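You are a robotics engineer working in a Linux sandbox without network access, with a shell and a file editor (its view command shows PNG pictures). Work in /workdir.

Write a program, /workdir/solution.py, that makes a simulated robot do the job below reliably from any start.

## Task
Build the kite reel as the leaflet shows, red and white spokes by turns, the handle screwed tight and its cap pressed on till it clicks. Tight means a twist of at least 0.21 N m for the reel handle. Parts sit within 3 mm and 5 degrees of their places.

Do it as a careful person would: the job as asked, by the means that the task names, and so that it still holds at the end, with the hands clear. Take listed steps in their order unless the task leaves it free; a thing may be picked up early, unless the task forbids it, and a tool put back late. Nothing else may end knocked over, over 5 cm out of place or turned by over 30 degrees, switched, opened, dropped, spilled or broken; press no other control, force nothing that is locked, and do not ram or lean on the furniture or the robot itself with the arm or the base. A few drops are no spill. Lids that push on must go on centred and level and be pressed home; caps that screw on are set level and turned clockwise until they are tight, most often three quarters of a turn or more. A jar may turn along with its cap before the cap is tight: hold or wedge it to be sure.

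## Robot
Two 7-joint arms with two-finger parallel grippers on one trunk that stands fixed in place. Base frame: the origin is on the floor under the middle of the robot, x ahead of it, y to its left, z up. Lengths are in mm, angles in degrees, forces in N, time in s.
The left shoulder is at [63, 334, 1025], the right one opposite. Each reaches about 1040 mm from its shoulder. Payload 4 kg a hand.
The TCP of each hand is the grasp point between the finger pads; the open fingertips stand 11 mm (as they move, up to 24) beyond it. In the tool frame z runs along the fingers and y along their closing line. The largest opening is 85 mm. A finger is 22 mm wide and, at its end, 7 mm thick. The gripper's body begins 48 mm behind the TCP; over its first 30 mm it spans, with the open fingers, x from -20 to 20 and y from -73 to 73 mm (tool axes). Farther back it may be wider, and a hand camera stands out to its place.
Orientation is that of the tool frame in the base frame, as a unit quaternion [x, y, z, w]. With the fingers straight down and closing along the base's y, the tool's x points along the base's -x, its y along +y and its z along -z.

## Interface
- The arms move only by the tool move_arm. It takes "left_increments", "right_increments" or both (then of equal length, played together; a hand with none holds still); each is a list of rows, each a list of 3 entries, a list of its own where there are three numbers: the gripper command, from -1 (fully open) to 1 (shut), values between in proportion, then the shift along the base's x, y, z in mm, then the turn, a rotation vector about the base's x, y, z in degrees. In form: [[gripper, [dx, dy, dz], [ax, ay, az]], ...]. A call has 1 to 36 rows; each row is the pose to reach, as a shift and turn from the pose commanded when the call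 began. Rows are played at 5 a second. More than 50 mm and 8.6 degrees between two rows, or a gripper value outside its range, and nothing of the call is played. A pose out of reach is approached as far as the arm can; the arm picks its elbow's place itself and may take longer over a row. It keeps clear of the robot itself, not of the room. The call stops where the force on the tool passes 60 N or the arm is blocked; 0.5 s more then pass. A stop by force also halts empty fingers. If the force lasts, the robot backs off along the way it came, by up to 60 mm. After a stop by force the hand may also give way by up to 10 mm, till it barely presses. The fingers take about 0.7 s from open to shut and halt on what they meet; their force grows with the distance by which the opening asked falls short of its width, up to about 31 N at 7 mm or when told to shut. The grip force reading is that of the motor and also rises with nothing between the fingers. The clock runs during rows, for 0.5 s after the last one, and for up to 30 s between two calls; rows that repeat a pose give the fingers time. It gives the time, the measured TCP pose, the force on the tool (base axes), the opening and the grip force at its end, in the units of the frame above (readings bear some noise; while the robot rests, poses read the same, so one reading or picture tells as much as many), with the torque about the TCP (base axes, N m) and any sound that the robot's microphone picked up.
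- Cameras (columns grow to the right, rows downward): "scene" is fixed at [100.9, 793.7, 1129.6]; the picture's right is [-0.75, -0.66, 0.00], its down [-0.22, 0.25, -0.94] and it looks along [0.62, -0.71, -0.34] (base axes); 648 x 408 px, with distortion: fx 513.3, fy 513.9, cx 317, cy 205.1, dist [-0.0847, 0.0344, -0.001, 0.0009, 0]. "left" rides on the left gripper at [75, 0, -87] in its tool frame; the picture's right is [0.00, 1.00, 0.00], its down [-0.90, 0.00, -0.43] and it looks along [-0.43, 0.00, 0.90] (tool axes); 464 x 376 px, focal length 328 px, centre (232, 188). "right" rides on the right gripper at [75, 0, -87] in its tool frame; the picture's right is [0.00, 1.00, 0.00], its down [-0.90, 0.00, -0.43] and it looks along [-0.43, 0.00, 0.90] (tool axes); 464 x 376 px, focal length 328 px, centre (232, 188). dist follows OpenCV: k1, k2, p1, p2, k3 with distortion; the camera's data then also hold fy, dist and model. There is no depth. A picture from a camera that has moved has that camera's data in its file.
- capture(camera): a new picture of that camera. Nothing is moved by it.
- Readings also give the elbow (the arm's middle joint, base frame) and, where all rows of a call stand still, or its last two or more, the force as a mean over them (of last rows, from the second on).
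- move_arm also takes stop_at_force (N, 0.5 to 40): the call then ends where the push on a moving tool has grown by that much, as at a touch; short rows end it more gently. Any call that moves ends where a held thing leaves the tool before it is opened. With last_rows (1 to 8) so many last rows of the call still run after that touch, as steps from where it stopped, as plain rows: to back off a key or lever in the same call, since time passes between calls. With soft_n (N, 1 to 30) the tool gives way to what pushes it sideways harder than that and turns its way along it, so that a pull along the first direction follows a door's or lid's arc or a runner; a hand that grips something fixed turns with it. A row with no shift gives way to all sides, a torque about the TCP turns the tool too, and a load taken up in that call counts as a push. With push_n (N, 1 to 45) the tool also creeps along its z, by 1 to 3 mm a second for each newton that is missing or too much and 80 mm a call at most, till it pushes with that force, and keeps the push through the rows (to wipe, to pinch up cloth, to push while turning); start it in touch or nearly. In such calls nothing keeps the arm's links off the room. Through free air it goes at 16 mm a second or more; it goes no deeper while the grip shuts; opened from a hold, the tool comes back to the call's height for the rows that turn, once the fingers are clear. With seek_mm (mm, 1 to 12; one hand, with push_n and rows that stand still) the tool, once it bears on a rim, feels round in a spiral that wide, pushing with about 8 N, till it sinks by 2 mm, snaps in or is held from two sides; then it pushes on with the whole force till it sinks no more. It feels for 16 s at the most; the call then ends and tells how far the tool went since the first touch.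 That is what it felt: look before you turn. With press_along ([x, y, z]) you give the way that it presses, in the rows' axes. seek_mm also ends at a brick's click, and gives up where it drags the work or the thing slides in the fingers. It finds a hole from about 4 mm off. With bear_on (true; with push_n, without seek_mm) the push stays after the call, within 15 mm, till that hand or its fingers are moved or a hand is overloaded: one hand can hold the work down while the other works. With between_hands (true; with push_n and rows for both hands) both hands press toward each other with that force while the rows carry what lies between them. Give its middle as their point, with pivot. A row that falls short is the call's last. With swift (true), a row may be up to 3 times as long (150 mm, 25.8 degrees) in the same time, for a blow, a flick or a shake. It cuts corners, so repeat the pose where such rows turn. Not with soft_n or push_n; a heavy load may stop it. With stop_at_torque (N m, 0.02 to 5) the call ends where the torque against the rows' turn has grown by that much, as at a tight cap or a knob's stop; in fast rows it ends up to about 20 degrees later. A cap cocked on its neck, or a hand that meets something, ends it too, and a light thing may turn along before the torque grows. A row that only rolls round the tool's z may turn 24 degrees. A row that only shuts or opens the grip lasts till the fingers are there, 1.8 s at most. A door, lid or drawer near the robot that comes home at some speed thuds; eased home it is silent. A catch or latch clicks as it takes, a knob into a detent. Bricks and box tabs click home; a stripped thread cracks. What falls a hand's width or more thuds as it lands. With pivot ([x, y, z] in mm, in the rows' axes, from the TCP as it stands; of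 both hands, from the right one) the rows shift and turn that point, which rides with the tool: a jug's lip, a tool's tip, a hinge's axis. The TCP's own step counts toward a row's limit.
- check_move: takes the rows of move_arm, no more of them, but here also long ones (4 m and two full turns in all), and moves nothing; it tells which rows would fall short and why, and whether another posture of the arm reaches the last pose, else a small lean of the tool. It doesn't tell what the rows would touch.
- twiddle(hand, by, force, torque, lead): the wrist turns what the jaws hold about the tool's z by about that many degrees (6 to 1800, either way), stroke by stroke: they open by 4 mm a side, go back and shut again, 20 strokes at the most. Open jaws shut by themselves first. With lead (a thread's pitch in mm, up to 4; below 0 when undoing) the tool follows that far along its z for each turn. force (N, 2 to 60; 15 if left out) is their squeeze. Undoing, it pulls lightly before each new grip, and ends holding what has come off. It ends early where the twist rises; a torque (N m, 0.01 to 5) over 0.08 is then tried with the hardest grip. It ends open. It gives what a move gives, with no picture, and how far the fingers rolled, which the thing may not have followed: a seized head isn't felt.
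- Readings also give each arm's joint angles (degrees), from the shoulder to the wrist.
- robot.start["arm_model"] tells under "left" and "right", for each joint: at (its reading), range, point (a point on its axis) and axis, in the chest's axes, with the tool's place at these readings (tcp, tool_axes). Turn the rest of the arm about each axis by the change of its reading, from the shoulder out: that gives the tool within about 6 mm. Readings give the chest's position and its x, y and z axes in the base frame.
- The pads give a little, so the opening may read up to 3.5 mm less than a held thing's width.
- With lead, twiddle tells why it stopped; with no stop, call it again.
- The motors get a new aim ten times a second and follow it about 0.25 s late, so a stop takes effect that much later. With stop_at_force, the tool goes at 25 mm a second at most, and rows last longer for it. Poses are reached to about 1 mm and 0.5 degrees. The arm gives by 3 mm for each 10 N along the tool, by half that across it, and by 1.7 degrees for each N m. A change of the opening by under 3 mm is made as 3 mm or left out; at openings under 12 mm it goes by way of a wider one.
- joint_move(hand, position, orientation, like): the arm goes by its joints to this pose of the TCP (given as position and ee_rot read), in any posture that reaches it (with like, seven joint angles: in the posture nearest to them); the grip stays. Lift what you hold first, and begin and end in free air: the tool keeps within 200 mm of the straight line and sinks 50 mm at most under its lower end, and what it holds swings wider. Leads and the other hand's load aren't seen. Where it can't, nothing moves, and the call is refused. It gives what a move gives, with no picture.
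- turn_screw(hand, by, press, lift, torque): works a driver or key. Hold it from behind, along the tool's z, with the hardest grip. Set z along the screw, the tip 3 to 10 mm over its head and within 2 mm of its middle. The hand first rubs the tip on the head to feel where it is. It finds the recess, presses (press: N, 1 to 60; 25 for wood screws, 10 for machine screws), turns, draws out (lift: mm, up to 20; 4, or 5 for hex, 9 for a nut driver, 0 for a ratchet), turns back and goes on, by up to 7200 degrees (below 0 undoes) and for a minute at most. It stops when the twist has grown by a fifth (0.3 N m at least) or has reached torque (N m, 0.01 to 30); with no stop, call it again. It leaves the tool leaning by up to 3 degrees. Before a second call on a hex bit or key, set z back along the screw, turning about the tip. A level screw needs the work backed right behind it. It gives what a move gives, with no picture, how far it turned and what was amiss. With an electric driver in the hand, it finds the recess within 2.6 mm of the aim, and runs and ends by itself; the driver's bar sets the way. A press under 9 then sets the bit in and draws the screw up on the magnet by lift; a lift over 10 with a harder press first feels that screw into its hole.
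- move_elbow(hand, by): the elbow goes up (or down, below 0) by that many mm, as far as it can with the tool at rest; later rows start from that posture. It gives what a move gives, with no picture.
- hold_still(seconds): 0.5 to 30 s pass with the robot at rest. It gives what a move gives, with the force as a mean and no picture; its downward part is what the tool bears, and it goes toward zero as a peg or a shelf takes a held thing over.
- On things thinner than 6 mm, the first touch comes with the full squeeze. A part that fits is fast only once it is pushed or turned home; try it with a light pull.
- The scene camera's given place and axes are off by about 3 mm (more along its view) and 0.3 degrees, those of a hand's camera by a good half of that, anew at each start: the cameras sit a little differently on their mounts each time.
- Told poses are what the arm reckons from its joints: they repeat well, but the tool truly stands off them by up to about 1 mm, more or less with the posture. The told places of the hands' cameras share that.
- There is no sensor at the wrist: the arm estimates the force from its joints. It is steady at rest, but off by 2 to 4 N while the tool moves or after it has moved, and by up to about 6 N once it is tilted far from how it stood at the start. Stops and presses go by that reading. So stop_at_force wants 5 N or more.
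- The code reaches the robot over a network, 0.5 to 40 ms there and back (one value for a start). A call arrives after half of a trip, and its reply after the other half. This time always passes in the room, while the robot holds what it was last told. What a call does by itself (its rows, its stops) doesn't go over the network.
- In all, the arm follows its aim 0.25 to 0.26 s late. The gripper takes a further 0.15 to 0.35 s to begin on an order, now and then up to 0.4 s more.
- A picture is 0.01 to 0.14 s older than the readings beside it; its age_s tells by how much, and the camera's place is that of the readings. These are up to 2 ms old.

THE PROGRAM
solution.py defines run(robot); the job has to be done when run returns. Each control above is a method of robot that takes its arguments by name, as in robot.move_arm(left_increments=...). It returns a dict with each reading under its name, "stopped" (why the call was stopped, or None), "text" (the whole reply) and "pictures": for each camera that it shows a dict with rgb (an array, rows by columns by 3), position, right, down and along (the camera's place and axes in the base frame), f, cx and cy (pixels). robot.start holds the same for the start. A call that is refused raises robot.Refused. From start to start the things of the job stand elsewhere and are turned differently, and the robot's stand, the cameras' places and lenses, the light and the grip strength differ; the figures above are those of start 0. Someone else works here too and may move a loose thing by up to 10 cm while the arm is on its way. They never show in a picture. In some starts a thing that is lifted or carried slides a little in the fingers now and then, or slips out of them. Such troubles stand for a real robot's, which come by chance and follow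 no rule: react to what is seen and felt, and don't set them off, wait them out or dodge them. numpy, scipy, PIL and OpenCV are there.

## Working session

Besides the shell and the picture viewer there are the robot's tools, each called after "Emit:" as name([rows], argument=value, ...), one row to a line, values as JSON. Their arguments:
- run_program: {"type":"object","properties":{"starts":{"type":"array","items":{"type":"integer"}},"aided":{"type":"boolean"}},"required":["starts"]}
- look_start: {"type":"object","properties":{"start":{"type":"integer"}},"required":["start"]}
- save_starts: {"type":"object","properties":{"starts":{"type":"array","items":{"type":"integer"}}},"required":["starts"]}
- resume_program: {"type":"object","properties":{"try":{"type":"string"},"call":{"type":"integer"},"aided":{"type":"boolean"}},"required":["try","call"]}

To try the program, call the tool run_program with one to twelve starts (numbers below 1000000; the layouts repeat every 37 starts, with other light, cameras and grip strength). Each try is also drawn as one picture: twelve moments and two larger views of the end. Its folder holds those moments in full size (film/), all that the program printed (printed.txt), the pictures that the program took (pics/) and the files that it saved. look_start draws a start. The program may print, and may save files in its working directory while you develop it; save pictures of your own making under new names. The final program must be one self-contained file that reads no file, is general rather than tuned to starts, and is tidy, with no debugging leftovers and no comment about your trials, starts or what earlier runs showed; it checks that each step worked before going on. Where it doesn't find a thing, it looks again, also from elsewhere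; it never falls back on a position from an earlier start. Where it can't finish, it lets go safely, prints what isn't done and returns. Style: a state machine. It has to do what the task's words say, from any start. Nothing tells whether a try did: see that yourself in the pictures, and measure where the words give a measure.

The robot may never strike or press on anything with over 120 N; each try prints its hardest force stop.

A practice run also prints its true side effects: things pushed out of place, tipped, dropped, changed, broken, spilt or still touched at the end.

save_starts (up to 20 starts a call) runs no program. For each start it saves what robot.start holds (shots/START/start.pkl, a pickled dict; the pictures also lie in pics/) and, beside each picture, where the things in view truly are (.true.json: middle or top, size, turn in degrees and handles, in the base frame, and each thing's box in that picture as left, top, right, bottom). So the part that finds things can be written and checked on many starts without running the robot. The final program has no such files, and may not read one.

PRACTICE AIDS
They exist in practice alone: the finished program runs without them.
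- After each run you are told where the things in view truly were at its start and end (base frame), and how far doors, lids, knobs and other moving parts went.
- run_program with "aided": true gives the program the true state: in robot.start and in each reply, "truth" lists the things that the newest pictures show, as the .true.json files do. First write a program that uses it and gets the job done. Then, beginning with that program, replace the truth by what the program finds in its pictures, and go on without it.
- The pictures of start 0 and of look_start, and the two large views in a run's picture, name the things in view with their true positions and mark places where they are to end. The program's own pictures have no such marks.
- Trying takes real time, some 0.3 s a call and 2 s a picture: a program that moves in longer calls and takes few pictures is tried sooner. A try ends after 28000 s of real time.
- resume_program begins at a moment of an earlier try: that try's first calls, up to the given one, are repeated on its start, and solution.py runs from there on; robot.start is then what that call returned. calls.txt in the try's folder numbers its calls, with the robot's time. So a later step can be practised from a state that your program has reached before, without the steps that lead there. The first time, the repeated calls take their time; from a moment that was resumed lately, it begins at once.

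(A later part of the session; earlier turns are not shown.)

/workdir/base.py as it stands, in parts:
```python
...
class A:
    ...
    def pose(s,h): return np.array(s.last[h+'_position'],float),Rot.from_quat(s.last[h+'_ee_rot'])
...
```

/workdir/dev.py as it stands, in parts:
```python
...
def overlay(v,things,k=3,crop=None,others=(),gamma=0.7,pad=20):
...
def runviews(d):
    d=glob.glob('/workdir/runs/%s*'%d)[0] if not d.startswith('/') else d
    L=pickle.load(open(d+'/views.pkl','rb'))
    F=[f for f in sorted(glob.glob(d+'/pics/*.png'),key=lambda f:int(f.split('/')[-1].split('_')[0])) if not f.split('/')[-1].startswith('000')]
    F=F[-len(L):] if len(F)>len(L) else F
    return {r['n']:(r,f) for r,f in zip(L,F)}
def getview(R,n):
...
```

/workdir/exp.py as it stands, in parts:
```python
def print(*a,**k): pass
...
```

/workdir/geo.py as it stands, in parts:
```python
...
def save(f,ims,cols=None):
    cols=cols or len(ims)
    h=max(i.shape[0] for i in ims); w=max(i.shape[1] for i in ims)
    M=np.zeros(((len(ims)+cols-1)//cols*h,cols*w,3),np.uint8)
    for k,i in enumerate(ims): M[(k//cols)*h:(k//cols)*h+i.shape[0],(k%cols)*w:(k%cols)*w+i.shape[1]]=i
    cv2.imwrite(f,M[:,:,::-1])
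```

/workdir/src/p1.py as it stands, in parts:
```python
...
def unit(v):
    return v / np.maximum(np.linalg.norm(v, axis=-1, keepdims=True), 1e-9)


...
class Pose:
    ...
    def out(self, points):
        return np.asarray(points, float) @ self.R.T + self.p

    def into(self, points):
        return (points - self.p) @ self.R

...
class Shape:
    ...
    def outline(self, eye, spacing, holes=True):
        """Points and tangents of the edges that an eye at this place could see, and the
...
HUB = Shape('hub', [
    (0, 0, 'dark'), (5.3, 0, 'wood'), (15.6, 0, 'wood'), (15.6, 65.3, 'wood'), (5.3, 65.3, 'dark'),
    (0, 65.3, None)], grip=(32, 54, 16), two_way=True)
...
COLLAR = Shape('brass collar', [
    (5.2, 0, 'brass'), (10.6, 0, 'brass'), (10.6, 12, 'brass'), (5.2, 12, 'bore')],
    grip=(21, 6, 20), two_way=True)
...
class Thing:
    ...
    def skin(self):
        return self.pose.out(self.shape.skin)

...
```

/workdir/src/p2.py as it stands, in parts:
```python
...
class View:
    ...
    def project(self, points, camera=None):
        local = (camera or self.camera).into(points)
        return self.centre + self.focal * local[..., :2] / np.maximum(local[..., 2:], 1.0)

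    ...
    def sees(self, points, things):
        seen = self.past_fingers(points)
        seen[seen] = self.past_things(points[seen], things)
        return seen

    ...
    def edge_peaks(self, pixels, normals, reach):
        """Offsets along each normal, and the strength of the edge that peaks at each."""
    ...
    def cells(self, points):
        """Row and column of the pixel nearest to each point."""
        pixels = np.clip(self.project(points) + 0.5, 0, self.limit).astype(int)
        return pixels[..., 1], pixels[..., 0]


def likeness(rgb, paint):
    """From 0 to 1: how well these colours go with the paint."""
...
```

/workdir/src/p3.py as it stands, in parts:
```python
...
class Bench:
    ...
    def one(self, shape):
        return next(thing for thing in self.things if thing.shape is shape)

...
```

```bash
cd /workdir && sed -n 381,720p src/p5.py; cat devhook.py; cat dev.py; cat ed.py
```

```text
        far = np.linalg.norm(spots[:, :2] - self.left.shoulder[:2], axis=1) - reach
        costs = (0.6 * np.maximum(wanted - room, 0) + 0.25 * np.maximum(far, 0)
                 + 0.03 * np.linalg.norm(spots[:, :2] - near[:2], axis=1))
        costs[(room < 6) | (far > 75)] = np.inf
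        goals = []
        while len(goals) < 4 and costs.min() < np.inf:
            best = spots[costs.argmin()]
            goals.append((costs.min(), resting_pose(shape, attitude, best)))
            costs[np.linalg.norm(spots - best, axis=1) < 45] = np.inf
        return goals

    def relay(self, thing):
        """Puts the thing, upright if it can stand, where the left hand can take it."""
        on_side = [lying_attitude(yaw) for yaw in (120, 240, 180)]
        if thing.lean < 45 or thing.lean > 135 and thing.shape.two_way:
            choices = [(np.eye(3), UPRIGHT_TILTS, ANY_SPIN)]
        elif thing.lean > 135:
            choices = [(attitude, (135, -135), (0, 180)) for attitude in on_side]
        else:
            choices = [(np.eye(3), RAISING_TILTS, ANY_SPIN)] * (thing.shape not in SPOKES)
            choices += [(attitude, (90, -90, 110, -110, 70, -70), (0, 180)) for attitude in on_side]
        arms = sorted((self.left, self.right), key=lambda arm: flat_distance(arm.shoulder, thing.middle))
        for (attitude, tilts, spins), arm in itertools.product(choices, arms):
            plan = self.planner.plan(arm, thing, tilts, self.free_goals(thing, attitude), spins, 40)
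            if plan is not None:
                self.pick(arm, thing, *plan[:3])
                self.put_down(arm, plan[3], spins)
                return
        raise Fault(f'no way to take the {thing.shape.name}')

    def fetch(self, thing, goal, tilts, spins, lift):
        """Gets the thing into the left hand, held so that it can be brought to the goal."""
        arm = self.left
        self.set_aside(self.right)
        if (arm.load is thing and angle_between(arm.hold.axis, -UP) < np.abs(tilts).max() + 15
                and self.planner.placing(arm, thing, arm.hold, goal, spins, lift)[1] is not None):
            return
        self.set_aside(arm)
        for _ in range(4):
            self.locate(thing)
            self.study(thing)
            plan = self.planner.plan(arm, thing, tilts, [(0.0, goal)], spins, lift)
            if plan is not None:
                self.pick(arm, thing, *plan[:3])
                return
            self.relay(thing)
        raise Fault(f'the {thing.shape.name} could not be brought into reach')

    # ---- fitting parts

    def review(self):
        """Looks again how the load sits in the left hand and where the reel stands."""
        view = self.left.look()
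        self.left.measure_hold(view)
        if self.bench.shows_reel(view):
            self.watch_reel(view)

    def line_up(self, seat, height, spins, drop=0.0):
        """Brings the load over its seat, by this height, and lines it up by pictures. Gives
        the pose of the hand with which it would be seated."""
        arm = self.left
        for _ in range(3):
            goal = (self.bench.base.pose * seat).moved(UP * drop)
            tool = self.hand_pose(arm, goal, spins, height - drop)
            self.travel(arm, tool.moved(UP * (height - drop)))
            self.review()
            tool = self.seated_hand(seat)
            if flat_distance(tool.p, arm.pose.p) < 8:
                break
        if arm.pose.p[2] > tool.p[2] + height + 25:
            arm.go(Pose([*tool.p[:2], arm.pose.p[2]], tool.R))
            if arm.feel_to(tool.moved(UP * (height + 4))):
                raise Fault(f'the {arm.load.shape.name} met something above its place')
            self.review()
            tool = self.seated_hand(seat)
        if arm.pose.p[2] > tool.p[2] + height + 3:
            arm.go(tool.moved(UP * (height + 1)), 5.0)
        arm.aim(tool.moved(UP * height))
        return tool

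    def seated_hand(self, seat):
        """The hand's pose that seats its load, with no more spin than that takes."""
        arm = self.left
        goal = self.bench.base.pose * seat
        spin = bearing_of(goal.R.T @ turn_onto(arm.load.pose.axis, UP) @ arm.load.pose.R[:, 0])
        if arm.load.shape.holes:
            spin -= wrap(spin, 60)
        return goal * Pose([0, 0, 0], turn([0, 0, spin])) * arm.hold.inverse()

    def insert(self, seat, entry, spins, drop=0.0, slack=2.0):
        """Lowers the load, which enters at this height above its seat, until it is home, or is
        to drop the rest of the way. A load that stays up is lined up anew, then felt in."""
        arm = self.left
        for attempt in range(3):
            tool = self.line_up(seat, entry + 4, spins, drop)
            stages = [(max(entry - 5, drop), 1.5), (drop + 3, 5.0), (drop - 2.0 * (drop < 5), 1.5)]
            for height, step in stages:
                goal = tool.moved(UP * height)
                if arm.pose.p[2] > goal.p[2] + 1 and arm.feel_to(goal, force=9.0, step=step):
                    break
            if attempt > 0 and arm.pose.p[2] - tool.p[2] > entry - 3:
                arm.stay(3, push_n=12.0, seek_mm=4.0, press_along=[0, 0, -1])
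                if drop + slack < arm.pose.p[2] - tool.p[2] < entry - 3:
                    arm.feel_to(Pose([*arm.pose.p[:2], tool.p[2] + drop - 1], arm.pose.R), 12.0)
            if arm.pose.p[2] - tool.p[2] < drop + slack or arm.heard_click:
                return
            print(f'the {arm.load.shape.name} stays {arm.pose.p[2] - tool.p[2]:.1f} mm too high')
            arm.go(Pose([*arm.pose.p[:2], tool.p[2] + entry + 14], arm.pose.R), 8.0)
            self.review()
            if arm.load.shape is DISC:
                self.watch_reel(self.look_at_reel(self.right))
        name = arm.load.shape.name
        if arm.load.shape not in SPOKES:
            self.set_aside(arm)
        raise Fault(f'the {name} does not go home')

    def seat_miss(self, thing, seat, view, heights=(0.0,), sure=Bench.LIKELY):
        """How far above its seat the view shows the thing; infinite if it is not there."""
        others, seated = self.bench.known(thing), self.bench.base.pose * seat
        models = [Thing(thing.shape, seated.moved(UP * height)) for height in heights]
        model = max(models, key=lambda model: judge([view], model, others))
        model.pose = fit_pose([view], model, others, [0.4, 0.4, 3, 0.3, 0.3, 1], 6.0)
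        return model.pose.p[2] - seated.p[2] if judge([view], model, others) > sure else np.inf

    def sits(self, thing, seat, entry, slack):
        """Whether the thing, which no hand holds, is in its place. One that hangs above its
        place is noted there, to be taken again."""
        bench, lowest = self.bench, -THREAD_LENGTH * (thing.shape is HANDLE)
        for above, heights in ((0, [0.0]), (230, np.arange(lowest, entry + 3, 3.0))):
            thing.seat = seat
            bench.set_reel(bench.base.pose)
            view = self.look_at_reel(self.left, above)
            if not bench.follow_reel(view):
                thing.lose()
                self.watch_reel(view)
            miss = self.seat_miss(thing, seat, view, heights)
            if lowest - 3 < miss < max(slack, 3):
                thing.seat = seat
                bench.set_reel(bench.base.pose)
                return True
        thing.pose, thing.seat = (bench.base.pose * seat).moved(UP * min(miss, entry)), None
        if miss == np.inf:
            thing.lose()
        return False

    def fit(self, thing, seat, entry, tilts, spins, drop=0.0, slack=2.0):
        """Takes the thing to its seat on the reel, and makes sure that it sits there."""
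        if thing.pose is None and thing.last_seen is not None:
            near = flat_distance(thing.last_seen, (self.bench.base.pose * seat).p) < 12
            if near and self.sits(thing, seat, entry, slack):
                return
        goal = (self.bench.base.pose * seat).moved(UP * drop)
        self.fetch(thing, goal, tilts, spins, entry + 15 - drop)
        self.insert(seat, entry, spins, drop, slack)
        self.let_go(self.left)
        if not self.sits(thing, seat, entry, slack):
            raise Fault(f'the {thing.shape.name} does not sit in its place')

    # ---- the steps

    def base_too_far(self):
        return flat_distance(self.bench.base.pose.p, self.left.shoulder) > 648

    def bring_base(self):
        """Brings the disc with the axle well into the left hand's reach, if it is not there."""
        base, arm = self.bench.base, self.left
        if arm.load is not base:
            self.set_aside(arm)
            self.locate(base)
            if not self.base_too_far():
                return None
            plan = self.planner.plan(arm, base, UPRIGHT_TILTS, self.free_goals(base, base.pose.R),
                                     ANY_SPIN, 20)
            if plan is None:
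                raise Fault('no way to bring the disc with the axle into reach')
            self.pick(arm, base, *plan[:3])
        self.put_down(arm, self.free_goals(base, base.pose.R)[0][1], [0])
        self.watch_reel(self.look_at_reel(arm))
        return 'disc with axle'

    def fit_hub(self):
        return 'disc with axle' if self.base_too_far() else self.fit_on_axle(HUB, drop=9.0)

    def fit_on_axle(self, shape, drop=0.0):
        height, tilts = SEATS[shape], UPRIGHT_TILTS + RAISING_TILTS * (shape in (BEARING, COLLAR))
        self.fit(self.bench.one(shape), Pose(UP * height), AXLE_TIP - height, tilts,
                 HOLE_SPINS if shape.holes else ANY_SPIN, drop)

    def fit_spoke(self, shape, hole):
        loose = [thing for thing in self.bench.things if thing.shape is shape and thing.seat is None]
        thing = min(loose, key=lambda thing: -1 if thing is self.left.load or thing.pose is None
                    else flat_distance(thing.middle, self.bench.base.middle))
        seat = Pose(SPOKE_CIRCLE * heading(60 * hole) + UP * 5)
        self.fit(thing, seat, 10.0, UPRIGHT_TILTS + RAISING_TILTS, ANY_SPIN)

    def set_handle_on(self):
        height = SEATS[HANDLE] + THREAD_LENGTH
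        self.fit(self.bench.one(HANDLE), Pose(UP * height), AXLE_TIP - height, (0, 12), ANY_SPIN)

    def take_handle(self, roll):
        """Puts the open left hand round the handle, its wrist rolled to this angle."""
        arm, handle = self.left, self.bench.one(HANDLE)

        def around():
            held_at = handle.pose.out(UP * (HANDLE.grip_height + HANDLE.grip_depth))
            return Pose(held_at, turn_onto(arm.pose.axis, -UP) @ arm.pose.R)

        if np.linalg.norm(arm.pose.p - around().p) > 8:
            arm.open_to(HANDLE.width + 24)
            self.travel(arm, Pose(around().p, tool_axes(arm.azimuth(handle.middle))))
            self.watch_reel(arm.look())
            arm.go(Pose([*around().p[:2], arm.pose.p[2]], around().R))
            if arm.feel_to(around()):
                raise Fault('the fingers met the handle')
        arm.roll(roll - arm.joints[6])
        arm.aim(around(), 0.7)

    def grip_handle(self):
        self.left.shut()
        if abs(self.left.gap - HANDLE.width) > 3:
            self.bench.one(HANDLE).lose()
            raise Fault('the fingers did not close on the handle')

    def handle_height(self):
        """Opens the left hand and looks at the reel and the handle. Gives how far the handle
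        has still to go down, and how far the reel has turned."""
        bench, handle = self.bench, self.bench.one(HANDLE)
        self.left.open_to(HANDLE.width + 12)
        view, before = self.left.look(), bench.base.pose
        self.watch_reel(view)
        miss = self.seat_miss(handle, Pose(UP * SEATS[HANDLE]), view, np.arange(THREAD_LENGTH + 1), 0.15)
        if miss == np.inf:
            raise Fault('the handle is not to be seen on the axle')
        handle.seat = Pose(UP * (SEATS[HANDLE] + np.clip(miss, 0, THREAD_LENGTH)))
        bench.set_reel(bench.base.pose)
        return miss, turn_of(bench.base.pose.R @ before.R.T)[2]

    def run_handle_down(self):
        """Turns the handle clockwise, stroke by stroke, until it is down or the reel turns along."""
        if self.bench.one(HANDLE).seat is None:
            return 'handle set on'
        for _ in range(9):
            self.take_handle(-135)
            self.grip_handle()
            self.left.roll(270, sink=1.2)
            to_go, turned = self.handle_height()
            if to_go < (2.0 if abs(turned) > 12 else 0.3):
                return None
        raise Fault('the handle does not go down')

    def holding_pose(self):
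        """Where the shut right hand, coming from the side, has a fingertip on the upper disc."""
        arm, disc = self.right, self.bench.disc
        top = disc.pose.out(UP * DISC.holes[1])
        poses = []
        for yaw in arm.azimuth(top) + np.arange(20, 91, 10):
            axes = tool_axes(yaw + 180, -50)
            poses.append(Pose(top - 70 * heading(yaw) - axes @ [11, 0, finger_length(0)], axes))
        return min(poses, key=lambda pose: arm.strain(pose, pose.moved(UP * 30 - 90 * pose.axis)))

    def hold_reel(self, touch):
        """Presses on the upper disc, so that the reel cannot turn."""
        arm = self.right
        arm.shut()
        self.travel(arm, touch.moved(UP * 15 - 90 * touch.axis), alone=False)
        arm.go(touch.moved(UP * 15), 15.0)
        if not arm.feel_to(touch.moved(UP * -8), force=7.0, step=2.0):
            raise Fault('the right hand found nothing to hold down')
        arm.stay(6, push_n=28.0, bear_on=True, press_along=[0, 0, -1])

    def release_reel(self):
        arm = self.right
        if flat_distance(arm.pose.p, self.bench.base.pose.p) < 130:
            arm.rise(30)
            arm.go(arm.pose.moved(-90 * arm.pose.axis), 20.0)
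        self.park(arm)

    def tighten_handle(self):
        """With the reel held down, twists the handle slowly to feel that it is tight, then
        on until it is firm or the pads slip on it."""
        arm = self.left
        self.release_reel()
        if self.bench.one(HANDLE).seat is None:
            return 'handle set on'
        facing_away = Pose(arm.pose.p, tool_axes(bearing_of(self.holding_pose().axis)))
        first_roll = np.clip(arm.posture(facing_away)[0][6] - 50, -135, 0)
        self.take_handle(first_roll)
        self.hold_reel(self.holding_pose())
        tight_strokes = 0
        for _ in range(10):
            self.grip_handle()
            tight = arm.twist(41, 6.0, TIGHT + 0.08)
            if not (tight and arm.twist(35, 6.0, FIRM)):
                arm.twist(65, 22.0, FIRM)
            to_go, turned = self.handle_height()
            tight_strokes += tight and to_go < 2 and abs(turned) < 4
            if tight_strokes == 2:
                self.release_reel()
                return None
            self.take_handle(first_roll)
        raise Fault('the handle does not get tight')

    def set_cap_on(self):
        entry = SEATS[HANDLE] + HANDLE.height - SEATS[CAP]
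        self.fit(self.bench.one(CAP), Pose(UP * SEATS[CAP]), entry, UPRIGHT_TILTS + RAISING_TILTS,
                 ANY_SPIN, slack=4.0)

    def press_cap(self):
        """Presses on the cap with the shut fingers until it clicks, and looks that it is home."""
        arm, cap = self.left, self.bench.one(CAP)
        if cap.seat is None:
            return 'cap set on'
        top = cap.pose.out(UP * CAP.height)
        touch = Pose(top + UP * finger_length(0), tool_axes(arm.azimuth(top)))
        arm.shut()
        self.travel(arm, touch)
        arm.aim(touch.moved(UP * 10))
        arm.feel_to(touch, force=7.0, step=2.0)
        for force in (20.0, 32.0):
            arm.stay(8, push_n=force)
            if arm.heard_click:
                break
        arm.rise(30)
        arm.open_to(CAP.width + 14)
        view = self.look_at_reel(arm)
        self.watch_reel(view)
        miss = self.seat_miss(cap, cap.seat, view)
        if miss > 4:
            cap.lose()
        if miss > (2.5 if arm.heard_click else 0.8):
            raise Fault('the cap has not clicked home')
        return None


def run(robot):
    Job(robot).run()


# ======== development logging (not part of the final program)
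import pickle as _pk, time as _tm, traceback as _tb
np.set_printoptions(precision=1,suppress=True,linewidth=220)
_SH={'reel disc with axle':BASE,'reel hub':HUB,'drilled reel disc':DISC,'ball bearing':BEARING,'brass collar':COLLAR,'red spoke':RED_SPOKE,'white spoke':WHITE_SPOKE,'reel handle':HANDLE,'handle cap':CAP}
_S=dict(truth=[],calls=0,clock=0,views=[],job=None)
class _R:
    def __init__(s,r): s.r=r; s.start=r.start; s.Refused=r.Refused
    def __getattr__(s,n):
        f=getattr(s.r,n)
        def g(**k):
            _S['calls']+=1
            r=f(**k)
            if r.get('truth'): _S['truth']=r['truth']
            _S['clock']=r.get('clock',_S['clock'])
            t=_S['text']=r['text']
            if 'heard' in t: print('      #%d'%_S['calls'],[l for l in t.split('\n') if 'heard' in l])
            if r.get('stopped') and 'as much as was asked' not in r['stopped'] and 'amount asked' not in r['stopped']: print('      #%d'%_S['calls'],r['stopped'][:150])
            if n=='check_move' and 'short' in t: print('      #%d'%_S['calls'],t[:200])
            if n=='joint_move' and _S['calls']>14: print('      #%d joint_move'%_S['calls'])
            return r
        return g
def _err(t):
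    L=[x for x in _S['truth'] if _SH.get(x['name']) is t.shape]
    if t.pose is None: return 'lost'
    if not L: return t.middle
    x=min(L,key=lambda x:np.linalg.norm(np.array(x['centre'])-t.middle))
    return 'err%s lean %.1f/%s'%(t.middle-x['centre'],t.lean,x['tilt'])+(' spin %.1f'%wrap(bearing_of(t.pose.R[:,0])-x['yaw'],60) if t.shape.holes else '')
def _wrap(cls,name,after=None,before=None):
    f=getattr(cls,name)
    def g(s,*a,**k):
        if before: print('   #%d'%_S['calls'],name,before(s,*a,**k))
        r=f(s,*a,**k)
        if after:
            m=after(s,r,*a,**k)
            if m is not None: print('   #%d'%_S['calls'],name,m)
        return r
    setattr(cls,name,g)
def _look(s,v):
    j=_S['job']
    _S['views'].append(dict(n=_S['calls'],side=s.side,tool=(s.pose.p,s.pose.R),gap=s.gap,mount=(s.mount_error.p,s.mount_error.R),truth=_S['truth'],load=s.load and j.bench.things.index(s.load),
        things=[None if t.pose is None else (t.pose.p,t.pose.R) for t in j.bench.things],seats=[t.seat is not None for t in j.bench.things],board=j.bench.board and (j.bench.board.p,j.bench.board.R)))
_wrap(Arm,'look',_look)
_wrap(Job,'calibrate',lambda s,r,arm,d:'%s %s %s %s'%(arm.side,arm.mount_error.p,np.round(turn_of(arm.mount_error.R),2).tolist(),_err(d)))
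_wrap(Job,'study',lambda s,r,t:'%s %s'%(t.shape.name,_err(t)) if t.shape in (CAP,HANDLE,HUB) or t.lean>3 else None)
_wrap(Job,'pick',lambda s,r,arm,t,*a:'%s %s at %s tilt %.0f J7 %.0f gap %.1f hold %s %s'%(arm.side,t.shape.name,arm.pose.p,angle_between(arm.pose.axis,-UP),arm.joints[6],arm.gap,arm.hold.p,_err(t)))
_FH=Arm.fit_hold
def _fh(s,v,t):
    x=_FH(s,v,t); _S['hf']=(x,_J([v],t,[]),_J([v],Thing(t.shape,s.pose*nudge(x,UP*12)*s.hold),[])); return x
Arm.fit_hold=_fh
_wrap(Arm,'measure_hold',lambda s,r,v:'x %s judge %.2f -> %.2f hold %s %s'%(*_S['hf'],s.hold.p,_err(s.load)))
_wrap(Job,'seated_hand',lambda s,r,seat:_S.update(seated=r))
_wrap(Bench,'follow_reel',lambda s,r,v:'%s %.2f %s %.1f %s'%(r,_S['j'],s.base.pose.p,bearing_of(s.base.pose.R[:,0]),_err(s.base)))
_wrap(Job,'insert',lambda s,r,*a,**k:'depth %.1f F %s'%(s.left.pose.p[2]-_S['seated'].p[2],s.left.force))
_wrap(Job,'put_down',lambda s,r,arm,g,*a:'%s %s'%(arm.pose.p,g.p))
_wrap(Job,'seat_miss',lambda s,r,t,*a:'%s %.2f %.1f'%(t.shape.name,_S['j'],r))
_wrap(Job,'handle_height',lambda s,r:'%.1f %.1f free %.2f '%(*r,s.left.torque[2])+str([(x['yaw'],x['centre']) for x in _S['truth'] if x['name'] in('reel handle','reel disc with axle')]))
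_J=judge
def judge(*a):
    _S['j']=_J(*a); return _S['j']
_wrap(Bench,'follow',lambda s,r,t,v,**k:'%s %.2f %s'%(t.shape.name,_S['j'],_err(t)) if _S['j']<0.5 or not r else None)
_wrap(Job,'spot',lambda s,r,t,v:'%s %s'%(t.shape.name,_err(t)))
_wrap(Arm,'twist',lambda s,r,*a:'%s %s J7 %.0f T %.2f'%(a,r,s.joints[6],s.torque[2]))
_wrap(Job,'grip_handle',lambda s,r:'J7 %.0f grip %s'%(s.left.joints[6],re.search(r'left_gripper_force: *([-\d.]+)',_S['text']).group(1)) if s.state=='handle tight' else None)
_CA=Arm.check_arrival
def _ca(s,g):
    try: _CA(s,g)
    except Fault:
        print('      #%d at'%_S['calls'],s.pose.p,'goal',g.p,'ang %.1f'%np.linalg.norm(turn_of(s.pose.R@g.R.T)),s.joints,s.posture(g)[0]); raise
Arm.check_arrival=_ca
_wrap(Job,'travel',lambda s,r,arm,g,**k:'%s %s want %s'%(arm.side,arm.joints,arm.posture(arm.pose)[0]) if abs(arm.joints[4])>90 or arm.joints[5]<20 or abs(arm.joints[2])>80 or abs(arm.joints[6])>150 else None)
_wrap(Arm,'stay',lambda s,r,*a,**k:'%s %s F %s'%(k,s.pose.p,s.force) if k else None)
_wrap(Job,'hold_reel',lambda s,r,t:'%s F %s'%(s.right.pose.p,s.right.force))
def _P(p): return None if p is None else (p.p,p.R)
def _Q(p): return None if p is None else Pose(*p)
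def _save(j,n):
    b=j.bench
    d=dict(clock=_S['clock'],where=j.left.pose.p,state=n,calls=_S['calls'],start=_S['start'],things=[(_P(t.pose),_P(t.seat),t.last_seen) for t in b.things],board=_P(b.board),top=b.board_top,
      arms=[(_P(a.mount_error),a.command,a.load and b.things.index(a.load),_P(a.hold)) for a in (j.left,j.right)],truth=_S['truth'])
    _pk.dump(d,open('state_%d.pkl'%_S['calls'],'wb'))
def run(robot):
    t0=_tm.time(); r=_R(robot); d=None
    if robot.start['clock']>0:
        import glob
        L=[_pk.load(open(f,'rb')) for f in open('/workdir/resume.txt').read().split()]
        d=min(L,key=lambda d:abs(d.get('clock',0)-robot.start['clock'])+np.linalg.norm(np.subtract(d.get('where',robot.start['left_position']),robot.start['left_position'])))
        r.start={**d['start'],**robot.start}; _S['calls']=d['calls']; _S['truth']=d['truth']
    _S['start']={k:v for k,v in r.start.items() if k not in('pictures','truth')}
    j=_S['job']=Job(r)
    if d:
        b=j.bench; j.state=d['state']; b.board=_Q(d['board']); b.board_top=d['top']
        for t,(p,s,l) in zip(b.things,d['things']): t.pose,t.seat,t.last_seen=_Q(p),_Q(s),l
        if b.base.pose is not None: b.set_reel(b.base.pose)
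        for a,(m,c,l,h) in zip((j.left,j.right),d['arms']): a.mount_error,a.command,a.load,a.hold=_Q(m),c,None if l is None else b.things[l],_Q(h)
    for n,f in list(j.steps.items()):
        def g(n=n,f=f):
            print('== %s #%d t=%.0f real=%.0f'%(n,_S['calls'],_S['clock'],_tm.time()-t0))
            _pk.dump(_S['views'],open('views.pkl','wb')); _save(j,n)
            return f()
        j.steps[n]=g
    try: j.run()
    except Exception: print(_tb.format_exc())
    print('end #%d t=%.0f real=%.0f'%(_S['calls'],_S['clock'],_tm.time()-t0))
    _pk.dump(_S['views'],open('views.pkl','wb'))
import pickle,json,glob,sys,time
import numpy as np, cv2
np.set_printoptions(precision=2,suppress=True,linewidth=200)
exec(''.join(open(f).read() for f in sorted(glob.glob('/workdir/src/p[0-9].py'))))
from geo import save
CAM_IN_TOOL=Pose([75,0,-87],Rotation.from_matrix(np.array([[0,1,0],[-0.9034,0,-0.4288],[-0.4288,0,0.9034]]).T).as_matrix())
def loadview(f,gap=85,err=Pose([0,0,0])):
    p=json.load(open(f[:-4]+'.json')); p['rgb']=cv2.imread(f)[:,:,::-1].copy()
    v=View(p,'left' if 'left' in f else 'right',None,gap,err); v.tool=v.told*CAM_IN_TOOL.inverse(); v.raw=p['rgb']; return v
def overlay(v,things,k=3,crop=None,others=(),gamma=0.7,pad=20):
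    im=cv2.resize((255*(v.raw/255.)**gamma).astype(np.uint8),None,fx=k,fy=k,interpolation=cv2.INTER_CUBIC)
    allp=[]
    for t in things:
        pts,n,e=v.outline(t,[o for o in list(things)+list(others) if o is not t])
        px=v.project(t.pose.out(pts)); allp.append(px)
        for q in px: cv2.circle(im,tuple(np.round((q+.5)*k-.5).astype(int)),1 if k>1 else 0,(0,255,0),-1)
    if crop:
        px=np.concatenate(allp)
        if len(px)==0: return im[:10,:10]
        c=(px.min(0)+px.max(0))/2*k; x0=int(np.clip(c[0]-crop/2,0,max(0,im.shape[1]-crop))); y0=int(np.clip(c[1]-crop/2,0,max(0,im.shape[0]-crop)))
        im=im[y0:y0+crop,x0:x0+crop]
    return im
SH={'reel disc with axle':BASE,'reel hub':HUB,'drilled reel disc':DISC,'ball bearing':BEARING,'brass collar':COLLAR,'red spoke':RED_SPOKE,'white spoke':WHITE_SPOKE,'reel handle':HANDLE,'handle cap':CAP}
def resid(views,t,others=()):
    out={}
    for v in views:
        pts,n,e=v.outline(t,others,spacing=2)
        if len(pts)==0: continue
        o,s=v.edge_peaks(v.project(t.pose.out(pts)),n,3)
        w=s*np.exp(-.5*(o/1.5)**2); k=w.argmax(1); i=np.arange(len(k))
        # sign: radial outward
        rad=pts.copy(); rad[:,2]=0
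        hole=e==-1
        if hole.any():
            a=np.round(np.arctan2(rad[hole,1],rad[hole,0])/(np.pi/3))*np.pi/3; rad[hole]-=ring(62.,0.,a)
        rad=unit(rad)
        dr=((v.project(t.pose.out(pts+.1*rad))-v.project(t.pose.out(pts)))*n).sum(1)/.1
        dz=((v.project(t.pose.out(pts+.1*UP))-v.project(t.pose.out(pts)))*n).sum(1)/.1
        for ee in np.unique(e):
            m=e==ee; out.setdefault(ee,[]).append(np.c_[dr[m],dz[m],o[i,k][m],w[i,k][m]])
    for ee in sorted(out):
        d=np.concatenate(out[ee]); A=d[:,:2]*d[:,3:]; b=d[:,2]*d[:,3]
        if ee%2 and ee>0: A[:,1]=0
        x=np.linalg.solve(A.T@A+np.eye(2)*2,A.T@b)
        print('  ', 'holes' if ee<0 else (('side' if ee%2 else 'ring'),tuple(t.shape.corners[ee//2].tolist())),len(d),'str %.2f'%d[:,3].mean(),'dr,dz',x)
def dataset(pat='runs/0[12][09]_start1*/data.pkl'):
    for f in sorted(glob.glob(pat)):
        D=pickle.load(open(f,'rb')); V=[]; T={}
        for d in D:
            v=View(d['pic'],d['hand'],Pose(d['pos'],Rotation.from_quat(d['rot']).as_matrix()),d['gap'],Pose([0,0,0])); v.raw=d['pic']['rgb']; v.hand=d['hand']; V.append(v)
            for t in d['truth'] or []:
                if t['name'] in SH: T[(t['name'],round(t['centre'][1]/24) if 'spoke' in t['name'] else 0)]=t
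        yield f.split('/')[1],V,list(T.values())
def truething(t):
    s=SH[t['name']]; c=np.array(t['centre'])
    if t['tilt']<3: return Thing(s,Pose([c[0],c[1],t['foot_top_z'][0]],turn([0,0,t['yaw']])))
    R=turn([0,0,t['yaw']])@turn([0,t['tilt'],0])
    return Thing(s,Pose(c-R@s.middle,R))
def runviews(d):
    d=glob.glob('/workdir/runs/%s*'%d)[0] if not d.startswith('/') else d
    L=pickle.load(open(d+'/views.pkl','rb'))
    F=[f for f in sorted(glob.glob(d+'/pics/*.png'),key=lambda f:int(f.split('/')[-1].split('_')[0])) if not f.split('/')[-1].startswith('000')]
    F=F[-len(L):] if len(F)>len(L) else F
    return {r['n']:(r,f) for r,f in zip(L,F)}
def getview(R,n):
    r,f=R[n]
    p=json.load(open(f[:-4]+'.json')); p['rgb']=cv2.imread(f)[:,:,::-1].copy()
    v=View(p,r['side'],Pose(*r['tool']),r['gap'],Pose(*r['mount'])); v.raw=p['rgb']
    b=Bench(); b.board=r['board'] and Pose(*r['board'])
    for t,q in zip(b.things,r['things']): t.pose=q and Pose(*q)
    for t,s in zip(b.things,r['seats']):
        if s: t.seat=b.base.pose.inverse()*t.pose
    v.rec=r
    return v,b

def sub(p,a,b,n=1):
    p='/workdir/'+p; s=open(p).read(); assert s.count(a)>=1,(p,a[:60])
    if n==1: assert s.count(a)==1,(p,a[:60],s.count(a))
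    open(p,'w').write(s.replace(a,b))
def between(p,a,b,new):
    p='/workdir/'+p; s=open(p).read(); i=s.index(a); j=s.index(b,i) if b else len(s); open(p,'w').write(s[:i]+new+s[j:])
```

```bash
cd /workdir && for s in 47 51 52 56 57 59 62; do echo "--- $s"; grep -v "^   #" runs/032_start$s/printed.txt | grep -v "^== " | cut -c1-200; tail -1 runs/032_start$s/printed.txt; done
```

```text
--- 47
hub: the reel has been moved
      #286 right hand would fall short: row 13, 14, 15, 16, 17 (row 13: joint 6 at its end (1 is at the shoulder); short by 22.0 mm and 277.0 degrees; another posture of the arm reaches the last pose)
      #289 joint_move
      #290 joint_move
      #291 joint_move
      #292 joint_move
      #293 joint_move
      #294 joint_move
      #295 joint_move
      #441 ['heard: snap']
the kite reel is built
end #447 t=775 real=1674
end #447 t=775 real=1674
--- 51
brass collar: the brass collar is not between the fingers
brass collar: the brass collar is not between the fingers
brass collar: the brass collar is not between the fingers
      #443 ['heard: snap']
the kite reel is built
end #449 t=741 real=1611
end #449 t=741 real=1611
--- 52
the red spoke stays 4.5 mm too high
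drilled disc: the drilled disc was not where it had been seen
      #380 left hand would fall short: row 15 (row 15: joint 7 at its end (1 is at the shoulder); short by 9.0 mm and 161.0 degrees; another posture of the arm reaches the last pose)
      #382 joint_move
      #397 ['heard: snap']
the kite reel is built
end #412 t=704 real=1646
end #412 t=704 real=1646
--- 56
hub: the hub does not sit in its place
      #444 ['heard: snap']
the kite reel is built
end #450 t=765 real=1756
end #450 t=765 real=1756
--- 57
      #397 ['heard: snap']
the kite reel is built
end #404 t=660 real=1491
end #404 t=660 real=1491
--- 59
      #413 ['heard: snap']
the kite reel is built
end #419 t=714 real=1647
end #419 t=714 real=1647
--- 62
      #423 ['heard: snap']
the kite reel is built
end #428 t=724 real=1686
end #428 t=724 real=1686
```

```bash
cd /workdir && for s in 52 57 47; do echo "--- $s"; sed -n '/== cap set on/,$p' runs/032_start$s/printed.txt | cut -c1-220; done; ls runs/032_start52; ls runs/032_start52/film
```

```text
--- 52
== cap set on #378 t=646 real=1530
   #378 study cap err[0.3 0.2 0.5] lean 0.0/0
      #380 left hand would fall short: row 15 (row 15: joint 7 at its end (1 is at the shoulder); short by 9.0 mm and 161.0 degrees; another posture of the arm reaches the last pose)
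      #382 joint_move
   #388 pick left cap at [ 591.7 -138.7  769.5] tilt 12 J7 4 gap 31.2 hold [-0.9  0.  25.2] err[-0.2 -0.6  0.2] lean 0.4/0
   #391 measure_hold x [ 0.2 -0.9  0.6 -0.   0.1 -0.2] judge 0.33 -> 0.70 hold [-0.6 -0.9 25.8] err[ 0.8  0.1 -0.1] lean 0.1/0
   #391 follow_reel True 0.83 [684.8 238.4 743.8] -13.2 err[ 0.8  0.4 -0.7] lean 0.0/0 spin -0.2
   #396 insert depth 1.5 F [-0.8  1.1  3.5]
      #397 ['heard: snap']
   #399 follow_reel True 0.83 [684.5 238.  743.9] -12.9 err[ 0.5 -0.  -0.6] lean 0.0/0 spin 0.1
   #399 seat_miss cap 0.91 0.6
== cap pressed home #399 t=683 real=1608
   #407 stay {'push_n': 20.0} [684.4 237.3 999.8] F [-3.3  1.5 19.9]
   #411 follow_reel True 0.79 [684.4 238.4 743.8] -13.0 err[ 0.4  0.4 -0.7] lean 0.0/0 spin -0.0
   #411 seat_miss cap 0.90 0.5
the kite reel is built
end #412 t=704 real=1646
--- 57
== cap set on #368 t=606 real=1369
   #368 study cap err[-0.  -0.3  0.5] lean 0.0/0
   #377 pick left cap at [ 580.1 -139.6  770.2] tilt 12 J7 21 gap 31.6 hold [-0.2  0.  25.6] err[-0.2 -0.1  1.6] lean 0.2/0
   #379 measure_hold x [ 0.  -0.1  0.3  0.1  0.1  0. ] judge 0.60 -> 0.60 hold [-0.2  0.  25.6] err[-0.4  0.4  1. ] lean 0.2/0
   #379 follow_reel True 0.80 [639.3 129.9 744.2] -24.1 err[-0.7 -0.1 -0.3] lean 0.0/0 spin -0.1
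   #387 insert depth 1.7 F [-0.5 -1.1  5.4]
   #390 follow_reel True 0.84 [639.2 129.9 744.3] -24.0 err[-0.8 -0.1 -0.2] lean 0.0/0 spin -0.0
   #390 seat_miss cap 0.90 1.3
== cap pressed home #390 t=638 real=1446
      #397 ['heard: snap']
   #398 stay {'push_n': 20.0} [ 639.2  130.3 1000.1] F [-3.2  0.5 19.2]
   #402 follow_reel True 0.82 [639.2 130.1 744.2] -24.2 err[-0.8  0.1 -0.3] lean 0.0/0 spin -0.2
   #402 seat_miss cap 0.87 1.1
the kite reel is built
end #404 t=660 real=1491
--- 47
== cap set on #386 t=671 real=1496
   #394 study cap err[0.7 0.9 0. ] lean 23.9/24
   #401 pick right cap at [ 508.1 -302.3  766.3] tilt 12 J7 17 gap 31.7 hold [ 3.  0. 25.] err[0.5 0.5 0.4] lean 22.9/24
   #405 measure_hold x [-1.2  1.2  0.9  0.2  0.  -0.8] judge 0.26 -> 0.73 hold [ 1.8  1.1 25.9] err[ 0.8  0.6 -0.3] lean 0.6/2
   #409 put_down [534.4 170.3 769.7] [543.4 166.  744. ]
   #409 study cap err[1.1 0.9 0.5] lean 0.0/0
   #421 pick left cap at [542.9 164.9 770.5] tilt 0 J7 -40 gap 31.7 hold [ 0.1  0.  25.7] err[-0.1  0.1  0.3] lean 0.3/0
   #424 measure_hold x [ 0.2  0.5 -0.5 -0.   0.   0. ] judge 0.50 -> 0.56 hold [ 0.1  0.  25.7] err[-0.2  0.3 -0. ] lean 0.2/0
   #424 follow_reel True 0.88 [573.7   8.1 744.3] -51.2 err[-0.3  0.1 -0.2] lean 0.0/0 spin -0.2
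   #430 insert depth 0.8 F [-3.   3.   4.5]
   #433 follow_reel True 0.85 [574.1   8.  744.3] -51.3 err[ 0.1  0.  -0.2] lean 0.0/0 spin -0.3
   #433 seat_miss cap 0.87 2.1
== cap pressed home #433 t=752 real=1635
      #441 ['heard: snap']
   #441 stay {'push_n': 20.0} [574.    8.2 998.2] F [-2.7  1.5 19.8]
   #445 follow_reel True 0.84 [574.    7.9 744.1] -51.3 err[ 0.  -0.1 -0.4] lean 0.0/0 spin -0.3
   #445 seat_miss cap 0.87 0.7
the kite reel is built
end #447 t=775 real=1674
calls.txt
film
film.png
pics
printed.txt
solution.py
state_0.pkl
state_118.pkl
state_140.pkl
state_158.pkl
state_175.pkl
state_193.pkl
state_197.pkl
state_216.pkl
state_234.pkl
state_249.pkl
state_312.pkl
state_351.pkl
state_378.pkl
state_399.pkl
state_42.pkl
state_71.pkl
state_98.pkl
views.pkl
00_0s.png
01_30s.png
02_77s.png
03_101s.png
04_128s.png
05_166s.png
06_222s.png
07_276s.png
08_346s.png
09_432s.png
10_568s.png
11_704s.png
```

```bash
cd /workdir && cat > t.py <<'E'
from dev import *
for s in (47,51,52,56,57,59,62):
    R=runviews('032_start%d'%s)
    ns=sorted(R)[-4:]
    print(s)
    for n in ns:
        r,f=R[n]
        print('  ',n,[(x['name'],x['centre'],x['tilt'],x['foot_top_z']) for x in r['truth'] if x['name'] in ('handle cap','reel handle')])
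E
python3 t.py; sed -n '385,412p' runs/032_start52/calls.txt | cut -c1-200
```

```text
47
   420 [('reel handle', [574.0, 8.0, 917.0], 0, [868.0, 967.0]), ('handle cap', [543.0, 165.0, 752.0], 0, [744.0, 761.0])]
   424 [('reel handle', [574.0, 8.0, 917.0], 0, [868.0, 967.0]), ('handle cap', [574.0, 8.0, 996.0], 0, [987.0, 1004.0])]
   433 [('reel handle', [574.0, 8.0, 917.0], 0, [868.0, 967.0]), ('handle cap', [574.0, 9.0, 968.0], 0, [959.0, 976.0])]
   445 [('reel handle', [574.0, 8.0, 917.0], 0, [868.0, 967.0]), ('handle cap', [574.0, 8.0, 966.0], 0, [958.0, 975.0])]
51
   421 [('reel handle', [633.0, 120.0, 917.0], 0, [868.0, 967.0]), ('handle cap', [541.0, -41.0, 752.0], 0, [744.0, 761.0])]
   424 [('reel handle', [633.0, 120.0, 917.0], 0, [868.0, 967.0]), ('handle cap', [632.0, 121.0, 986.0], 0, [978.0, 995.0])]
   435 [('reel handle', [633.0, 120.0, 917.0], 0, [868.0, 967.0]), ('handle cap', [632.0, 120.0, 968.0], 0, [959.0, 976.0])]
   447 [('reel handle', [633.0, 120.0, 917.0], 0, [868.0, 967.0]), ('handle cap', [633.0, 120.0, 966.0], 0, [958.0, 975.0])]
52
   387 [('reel handle', [684.0, 238.0, 917.0], 0, [868.0, 967.0]), ('handle cap', [594.0, -142.0, 752.0], 0, [744.0, 761.0])]
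   391 [('reel handle', [684.0, 238.0, 917.0], 0, [868.0, 967.0]), ('handle cap', [684.0, 239.0, 986.0], 0, [977.0, 994.0])]
   399 [('reel handle', [684.0, 238.0, 917.0], 0, [868.0, 967.0]), ('handle cap', [684.0, 238.0, 968.0], 0, [959.0, 976.0])]
   411 [('reel handle', [684.0, 238.0, 917.0], 0, [868.0, 967.0]), ('handle cap', [684.0, 238.0, 968.0], 0, [959.0, 976.0])]
56
   423 [('reel handle', [654.0, 135.0, 917.0], 0, [868.0, 967.0]), ('handle cap', [556.0, -25.0, 752.0], 0, [744.0, 761.0])]
   426 [('reel handle', [654.0, 135.0, 917.0], 0, [868.0, 967.0]), ('handle cap', [655.0, 135.0, 995.0], 0, [986.0, 1003.0])]
   436 [('reel handle', [654.0, 135.0, 917.0], 0, [868.0, 967.0]), ('handle cap', [654.0, 135.0, 968.0], 0, [959.0, 976.0])]
   448 [('reel handle', [654.0, 135.0, 917.0], 0, [868.0, 967.0]), ('handle cap', [654.0, 135.0, 966.0], 0, [958.0, 975.0])]
57
   376 [('reel handle', [640.0, 130.0, 917.0], 0, [868.0, 967.0]), ('handle cap', [584.0, -143.0, 752.0], 0, [744.0, 761.0])]
   379 [('reel handle', [640.0, 130.0, 917.0], 0, [868.0, 967.0]), ('handle cap', [639.0, 129.0, 995.0], 0, [986.0, 1004.0])]
   390 [('reel handle', [640.0, 130.0, 917.0], 0, [868.0, 967.0]), ('handle cap', [639.0, 130.0, 968.0], 0, [959.0, 976.0])]
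   402 [('reel handle', [640.0, 130.0, 917.0], 0, [868.0, 967.0]), ('handle cap', [640.0, 130.0, 968.0], 0, [959.0, 976.0])]
59
   395 [('reel handle', [677.0, 130.0, 917.0], 0, [868.0, 967.0]), ('handle cap', [550.0, -27.0, 752.0], 0, [744.0, 761.0])]
   398 [('reel handle', [677.0, 130.0, 917.0], 0, [868.0, 967.0]), ('handle cap', [677.0, 130.0, 995.0], 0, [986.0, 1003.0])]
   408 [('reel handle', [677.0, 130.0, 917.0], 0, [868.0, 967.0]), ('handle cap', [677.0, 130.0, 968.0], 0, [959.0, 976.0])]
   417 [('reel handle', [677.0, 130.0, 917.0], 0, [868.0, 967.0]), ('handle cap', [677.0, 130.0, 966.0], 0, [958.0, 975.0])]
62
   402 [('reel handle', [642.0, 171.0, 917.0], 0, [868.0, 967.0]), ('handle cap', [549.0, -20.0, 752.0], 0, [744.0, 761.0])]
   405 [('reel handle', [642.0, 171.0, 917.0], 0, [868.0, 967.0]), ('handle cap', [643.0, 172.0, 987.0], 0, [978.0, 995.0])]
   415 [('reel handle', [642.0, 171.0, 917.0], 0, [868.0, 967.0]), ('handle cap', [642.0, 171.0, 968.0], 0, [959.0, 976.0])]
   427 [('reel handle', [642.0, 171.0, 917.0], 0, [868.0, 967.0]), ('handle cap', [642.0, 171.0, 966.0], 0, [958.0, 975.0])]
385 663.3 s move_arm
386 665.0 s move_arm
387 665.0 s capture
388 666.6 s move_arm
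389 670.1 s move_arm
390 673.2 s move_arm
391 673.2 s capture
392 674.6 s move_arm
393 675.8 s move_arm
394 676.8 s move_arm
395 678.5 s move_arm
396 680.0 s move_arm
397 681.3 s move_arm
398 683.2 s move_arm
399 683.3 s capture
400 685.1 s move_arm
401 686.7 s move_arm
402 687.8 s move_arm
403 688.7 s move_arm
404 689.7 s move_arm
405 690.6 s move_arm
406 692.1 s move_arm
407 694.3 s move_arm
408 695.6 s move_arm
409 697.1 s move_arm
410 698.7 s move_arm
411 698.7 s capture
412 703.8 s move_arm
```

```bash
cd /workdir && sed -n '/== brass collar/,/== handle set on/p' runs/032_start51/printed.txt | cut -c1-220; echo; sed -n '/== hub/,/== red spoke 1/p' runs/032_start56/printed.txt | cut -c1-220; echo; grep -B6 -A8 "stays 4.5" runs/032_start52/printed.txt | cut -c1-220
```

```text
== brass collar #223 t=354 real=723
   #226 follow brass collar 0.46 err[ 1.6  0.1 -0. ] lean 0.0/0
   #229 follow brass collar 0.27 err[ 1.6  0.1 -0. ] lean 0.0/0
brass collar: the brass collar is not between the fingers
== brass collar #230 t=367 real=745
   #235 spot brass collar err[1.5 0.5 0. ] lean 0.0/0
   #238 follow brass collar 0.46 err[1.6 0.5 0. ] lean 0.0/0
   #241 follow brass collar 0.28 err[1.6 0.5 0. ] lean 0.0/0
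brass collar: the brass collar is not between the fingers
== brass collar #242 t=385 real=774
   #247 spot brass collar err[1.3 0.6 0. ] lean 0.0/0
   #250 follow brass collar 0.45 err[ 1.7  0.3 -0. ] lean 0.0/0
   #253 follow brass collar 0.30 err[ 1.7  0.3 -0. ] lean 0.0/0
brass collar: the brass collar is not between the fingers
== brass collar #254 t=403 real=805
   #259 spot brass collar err[1.6 0.6 0. ] lean 0.0/0
   #262 follow brass collar 0.49 err[1.8 0.3 0. ] lean 0.0/0
   #265 follow brass collar 0.31 err[1.8 0.2 0.2] lean 0.0/0
   #266 pick left brass collar at [539.8 345.5 769.4] tilt 0 J7 -30 gap 21.6 hold [ 0.1  0.  25.2] err[1.8 0.4 0.2] lean 0.2/0
   #268 measure_hold x [-0.3 -0.3  0.4  0.1  1.2 -0. ] judge 0.17 -> 0.19 hold [ 0.1  0.  25.2] err[ 1.4 -0.6  0.6] lean 0.3/1
   #268 follow_reel True 0.83 [629.7 118.3 744.2] -31.5 err[ 1.7  0.3 -0.3] lean 0.0/0 spin -0.5
   #273 insert depth -0.1 F [ 2.6 -0.6  2.3]
   #276 follow_reel True 0.88 [629.8 118.1 744.1] -31.3 err[ 1.8  0.1 -0.4] lean 0.0/0 spin -0.3
   #276 seat_miss brass collar 0.43 0.2
== handle set on #276 t=435 real=869

== hub #43 t=88 real=170
   #49 study hub err[-0.  -0.4  0.7] lean 0.0/0
   #57 pick left hub at [507.7  59.5 806.3] tilt 0 J7 -34 gap 29.6 hold [-0.4  0.  69.7] err[ 0.4 -0.2  2.2] lean 0.2/0
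   #59 measure_hold x [-1.1  0.1  1.1 -0.   0.2 -0. ] judge 0.66 -> 0.72 hold [-0.4  0.  69.7] err[ 0.2 -0.3  2. ] lean 0.1/0
   #59 follow_reel True 1.01 [643.7 121.1 744.3] -30.4 err[-0.3  0.1 -0.2] lean 0.0/0 spin -0.4
   #63 insert depth 9.2 F [1.8 0.9 1. ]
   #66 follow_reel True 0.90 [643.5 120.8 744.3] -30.3 err[-0.5 -0.2 -0.2] lean 0.0/0 spin -0.3
   #66 seat_miss hub 0.89 3.4
   #68 follow_reel True 0.88 [643.5 121.  744.6] -30.2 err[-0.5 -0.   0.1] lean 0.0/0 spin -0.2
   #68 seat_miss hub 0.91 5.5
hub: the hub does not sit in its place
== hub #68 t=126 real=254
   #73 study hub err[-0.2  0.1  0.8] lean 0.4/0
   #80 pick left hub at [633.8 116.  826. ] tilt 25 J7 -98 gap 29.6 hold [-18.4   0.   64.7] err[0.3 0.2 1.3] lean 0.4/0
   #83 measure_hold x [-0.2  0.3 -0.9  0.4 -0.2  0.9] judge 0.54 -> 0.91 hold [-18.4   0.   64.7] err[-0.2 -0.7  1. ] lean 0.2/0
   #83 follow_reel True 0.46 [643.2 120.8 744.8] -30.3 err[ 0.2 -0.2  0.3] lean 0.0/0 spin -0.3
   #91 insert depth 9.3 F [ 1.1 -1.4  0.9]
   #94 follow_reel True 0.89 [642.9 121.8 744.3] -30.3 err[-0.1 -0.2 -0.2] lean 0.0/0 spin -0.3
   #94 seat_miss hub 0.90 3.4
   #96 follow_reel True 0.81 [643.1 121.8 744.6] -30.2 err[ 0.1 -0.2  0.1] lean 0.0/0 spin -0.2
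   #96 seat_miss hub 0.89 1.0
== red spoke 1 #96 t=169 real=343

   #71 follow_reel True 0.78 [682.1 228.7 743.8] 25.0 err[ 0.1 -0.3 -0.7] lean 0.0/0 spin 0.0
   #71 seat_miss hub 0.85 2.5
== red spoke 1 #71 t=133 real=277
   #77 pick left red spoke at [665.3 396.1 821.2] tilt 0 J7 -59 gap 17.1 hold [-0.4  0.  78.2] err[ 0.  -0.3 -2.7] lean 0.1/0
   #79 measure_hold x [-1.1 -0.5 -0.1  0.4  0.3  0. ] judge 0.20 -> 0.41 hold [-1.2 -0.9 78. ] err[-1.1  0.8 -3.2] lean 0.4/0
   #79 follow_reel True 0.69 [682. 229. 744.] 24.7 err[-0.  -0.  -0.5] lean 0.0/0 spin -0.3
the red spoke stays 4.5 mm too high
   #88 measure_hold x [-0.7 -0.1  0.5 -0.3 -0.6  0. ] judge 0.37 -> 0.42 hold [-1.2 -0.9 78. ] err[-1.1  0.1 -3.7] lean 0.4/1
   #88 follow_reel True 0.69 [682.2 228.7 744.1] 25.0 err[ 0.2  0.7 -0.4] lean 0.0/0 spin 0.0
   #90 measure_hold x [-0.2  0.1 -0.3 -0.2 -1.  -0. ] judge 0.36 -> 0.39 hold [-1.2 -0.9 78. ] err[-0.9  0.4 -4.2] lean 0.4/2
   #90 follow_reel True 0.69 [682.4 228.6 743.9] 24.5 err[ 0.4  0.6 -0.6] lean 0.0/0 spin -0.5
   #95 insert depth -2.1 F [ 0.8 -0.7 -0.6]
   #98 follow_reel True 0.77 [682.3 228.5 744.1] 24.4 err[ 0.3  0.5 -0.4] lean 0.0/0 spin -0.6
   #98 seat_miss red spoke 0.82 0.1
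== red spoke 2 #98 t=170 real=353
```

```bash
cd /workdir && cat > t.py <<'E'
from dev import *
R=runviews('032_start51')
ims=[]
for n in (226,229,268,276):
    v,b=getview(R,n); t=b.one(COLLAR)
    ims.append(overlay(v,[t],k=5,crop=330)); 
    im=overlay(v,[t],k=5,crop=330); 
    pts,nn,e=v.outline(t,[]); st=v.edge_peaks(v.project(t.pose.out(pts)),nn,1.5)[1].max(1)
    shape=t.shape
    towards = unit(t.pose.into(v.camera.p) - shape.skin)
    seen = (shape.skin_normals * towards).sum(1) > 0.35
    seen[seen] = v.sees(t.skin[seen], [t])
    c=v.rgb[v.cells(t.skin[seen])]
    print(n,len(st),st.mean(),likeness(c,'brass').mean(),np.median(c,0))
R=runviews('032_start56')
for n in (66,68,94,96):
    v,b=getview(R,n); t=b.one(HUB)
    print(n,[(x['centre'],x['foot_top_z']) for x in v.rec['truth'] if x['name']=='reel hub'],t.middle)
    ims.append(overlay(v,[t],k=3,crop=330))
save('v/a.png',ims,4)
E
python3 t.py
```

```text
226 84 0.8441340431171347 0.52385956 [48.76 15.78  1.34]
229 103 0.7032469783120127 0.29999995 [34.37 11.1   1.13]
268 104 0.5362039210884356 0.25186983 [22.61  9.52  1.35]
276 79 0.6805126379374747 0.55627626 [36.6  15.48  4.25]
66 [([643.0, 121.0, 791.0], [759.0, 824.0])] [643.7  121.05 792.  ]
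68 [([643.0, 121.0, 791.0], [759.0, 824.0])] [643.52 120.78 791.92]
94 [([643.0, 122.0, 791.0], [759.0, 824.0])] [643.17 120.81 792.43]
96 [([643.0, 122.0, 791.0], [759.0, 824.0])] [642.86 121.79 791.91]
```

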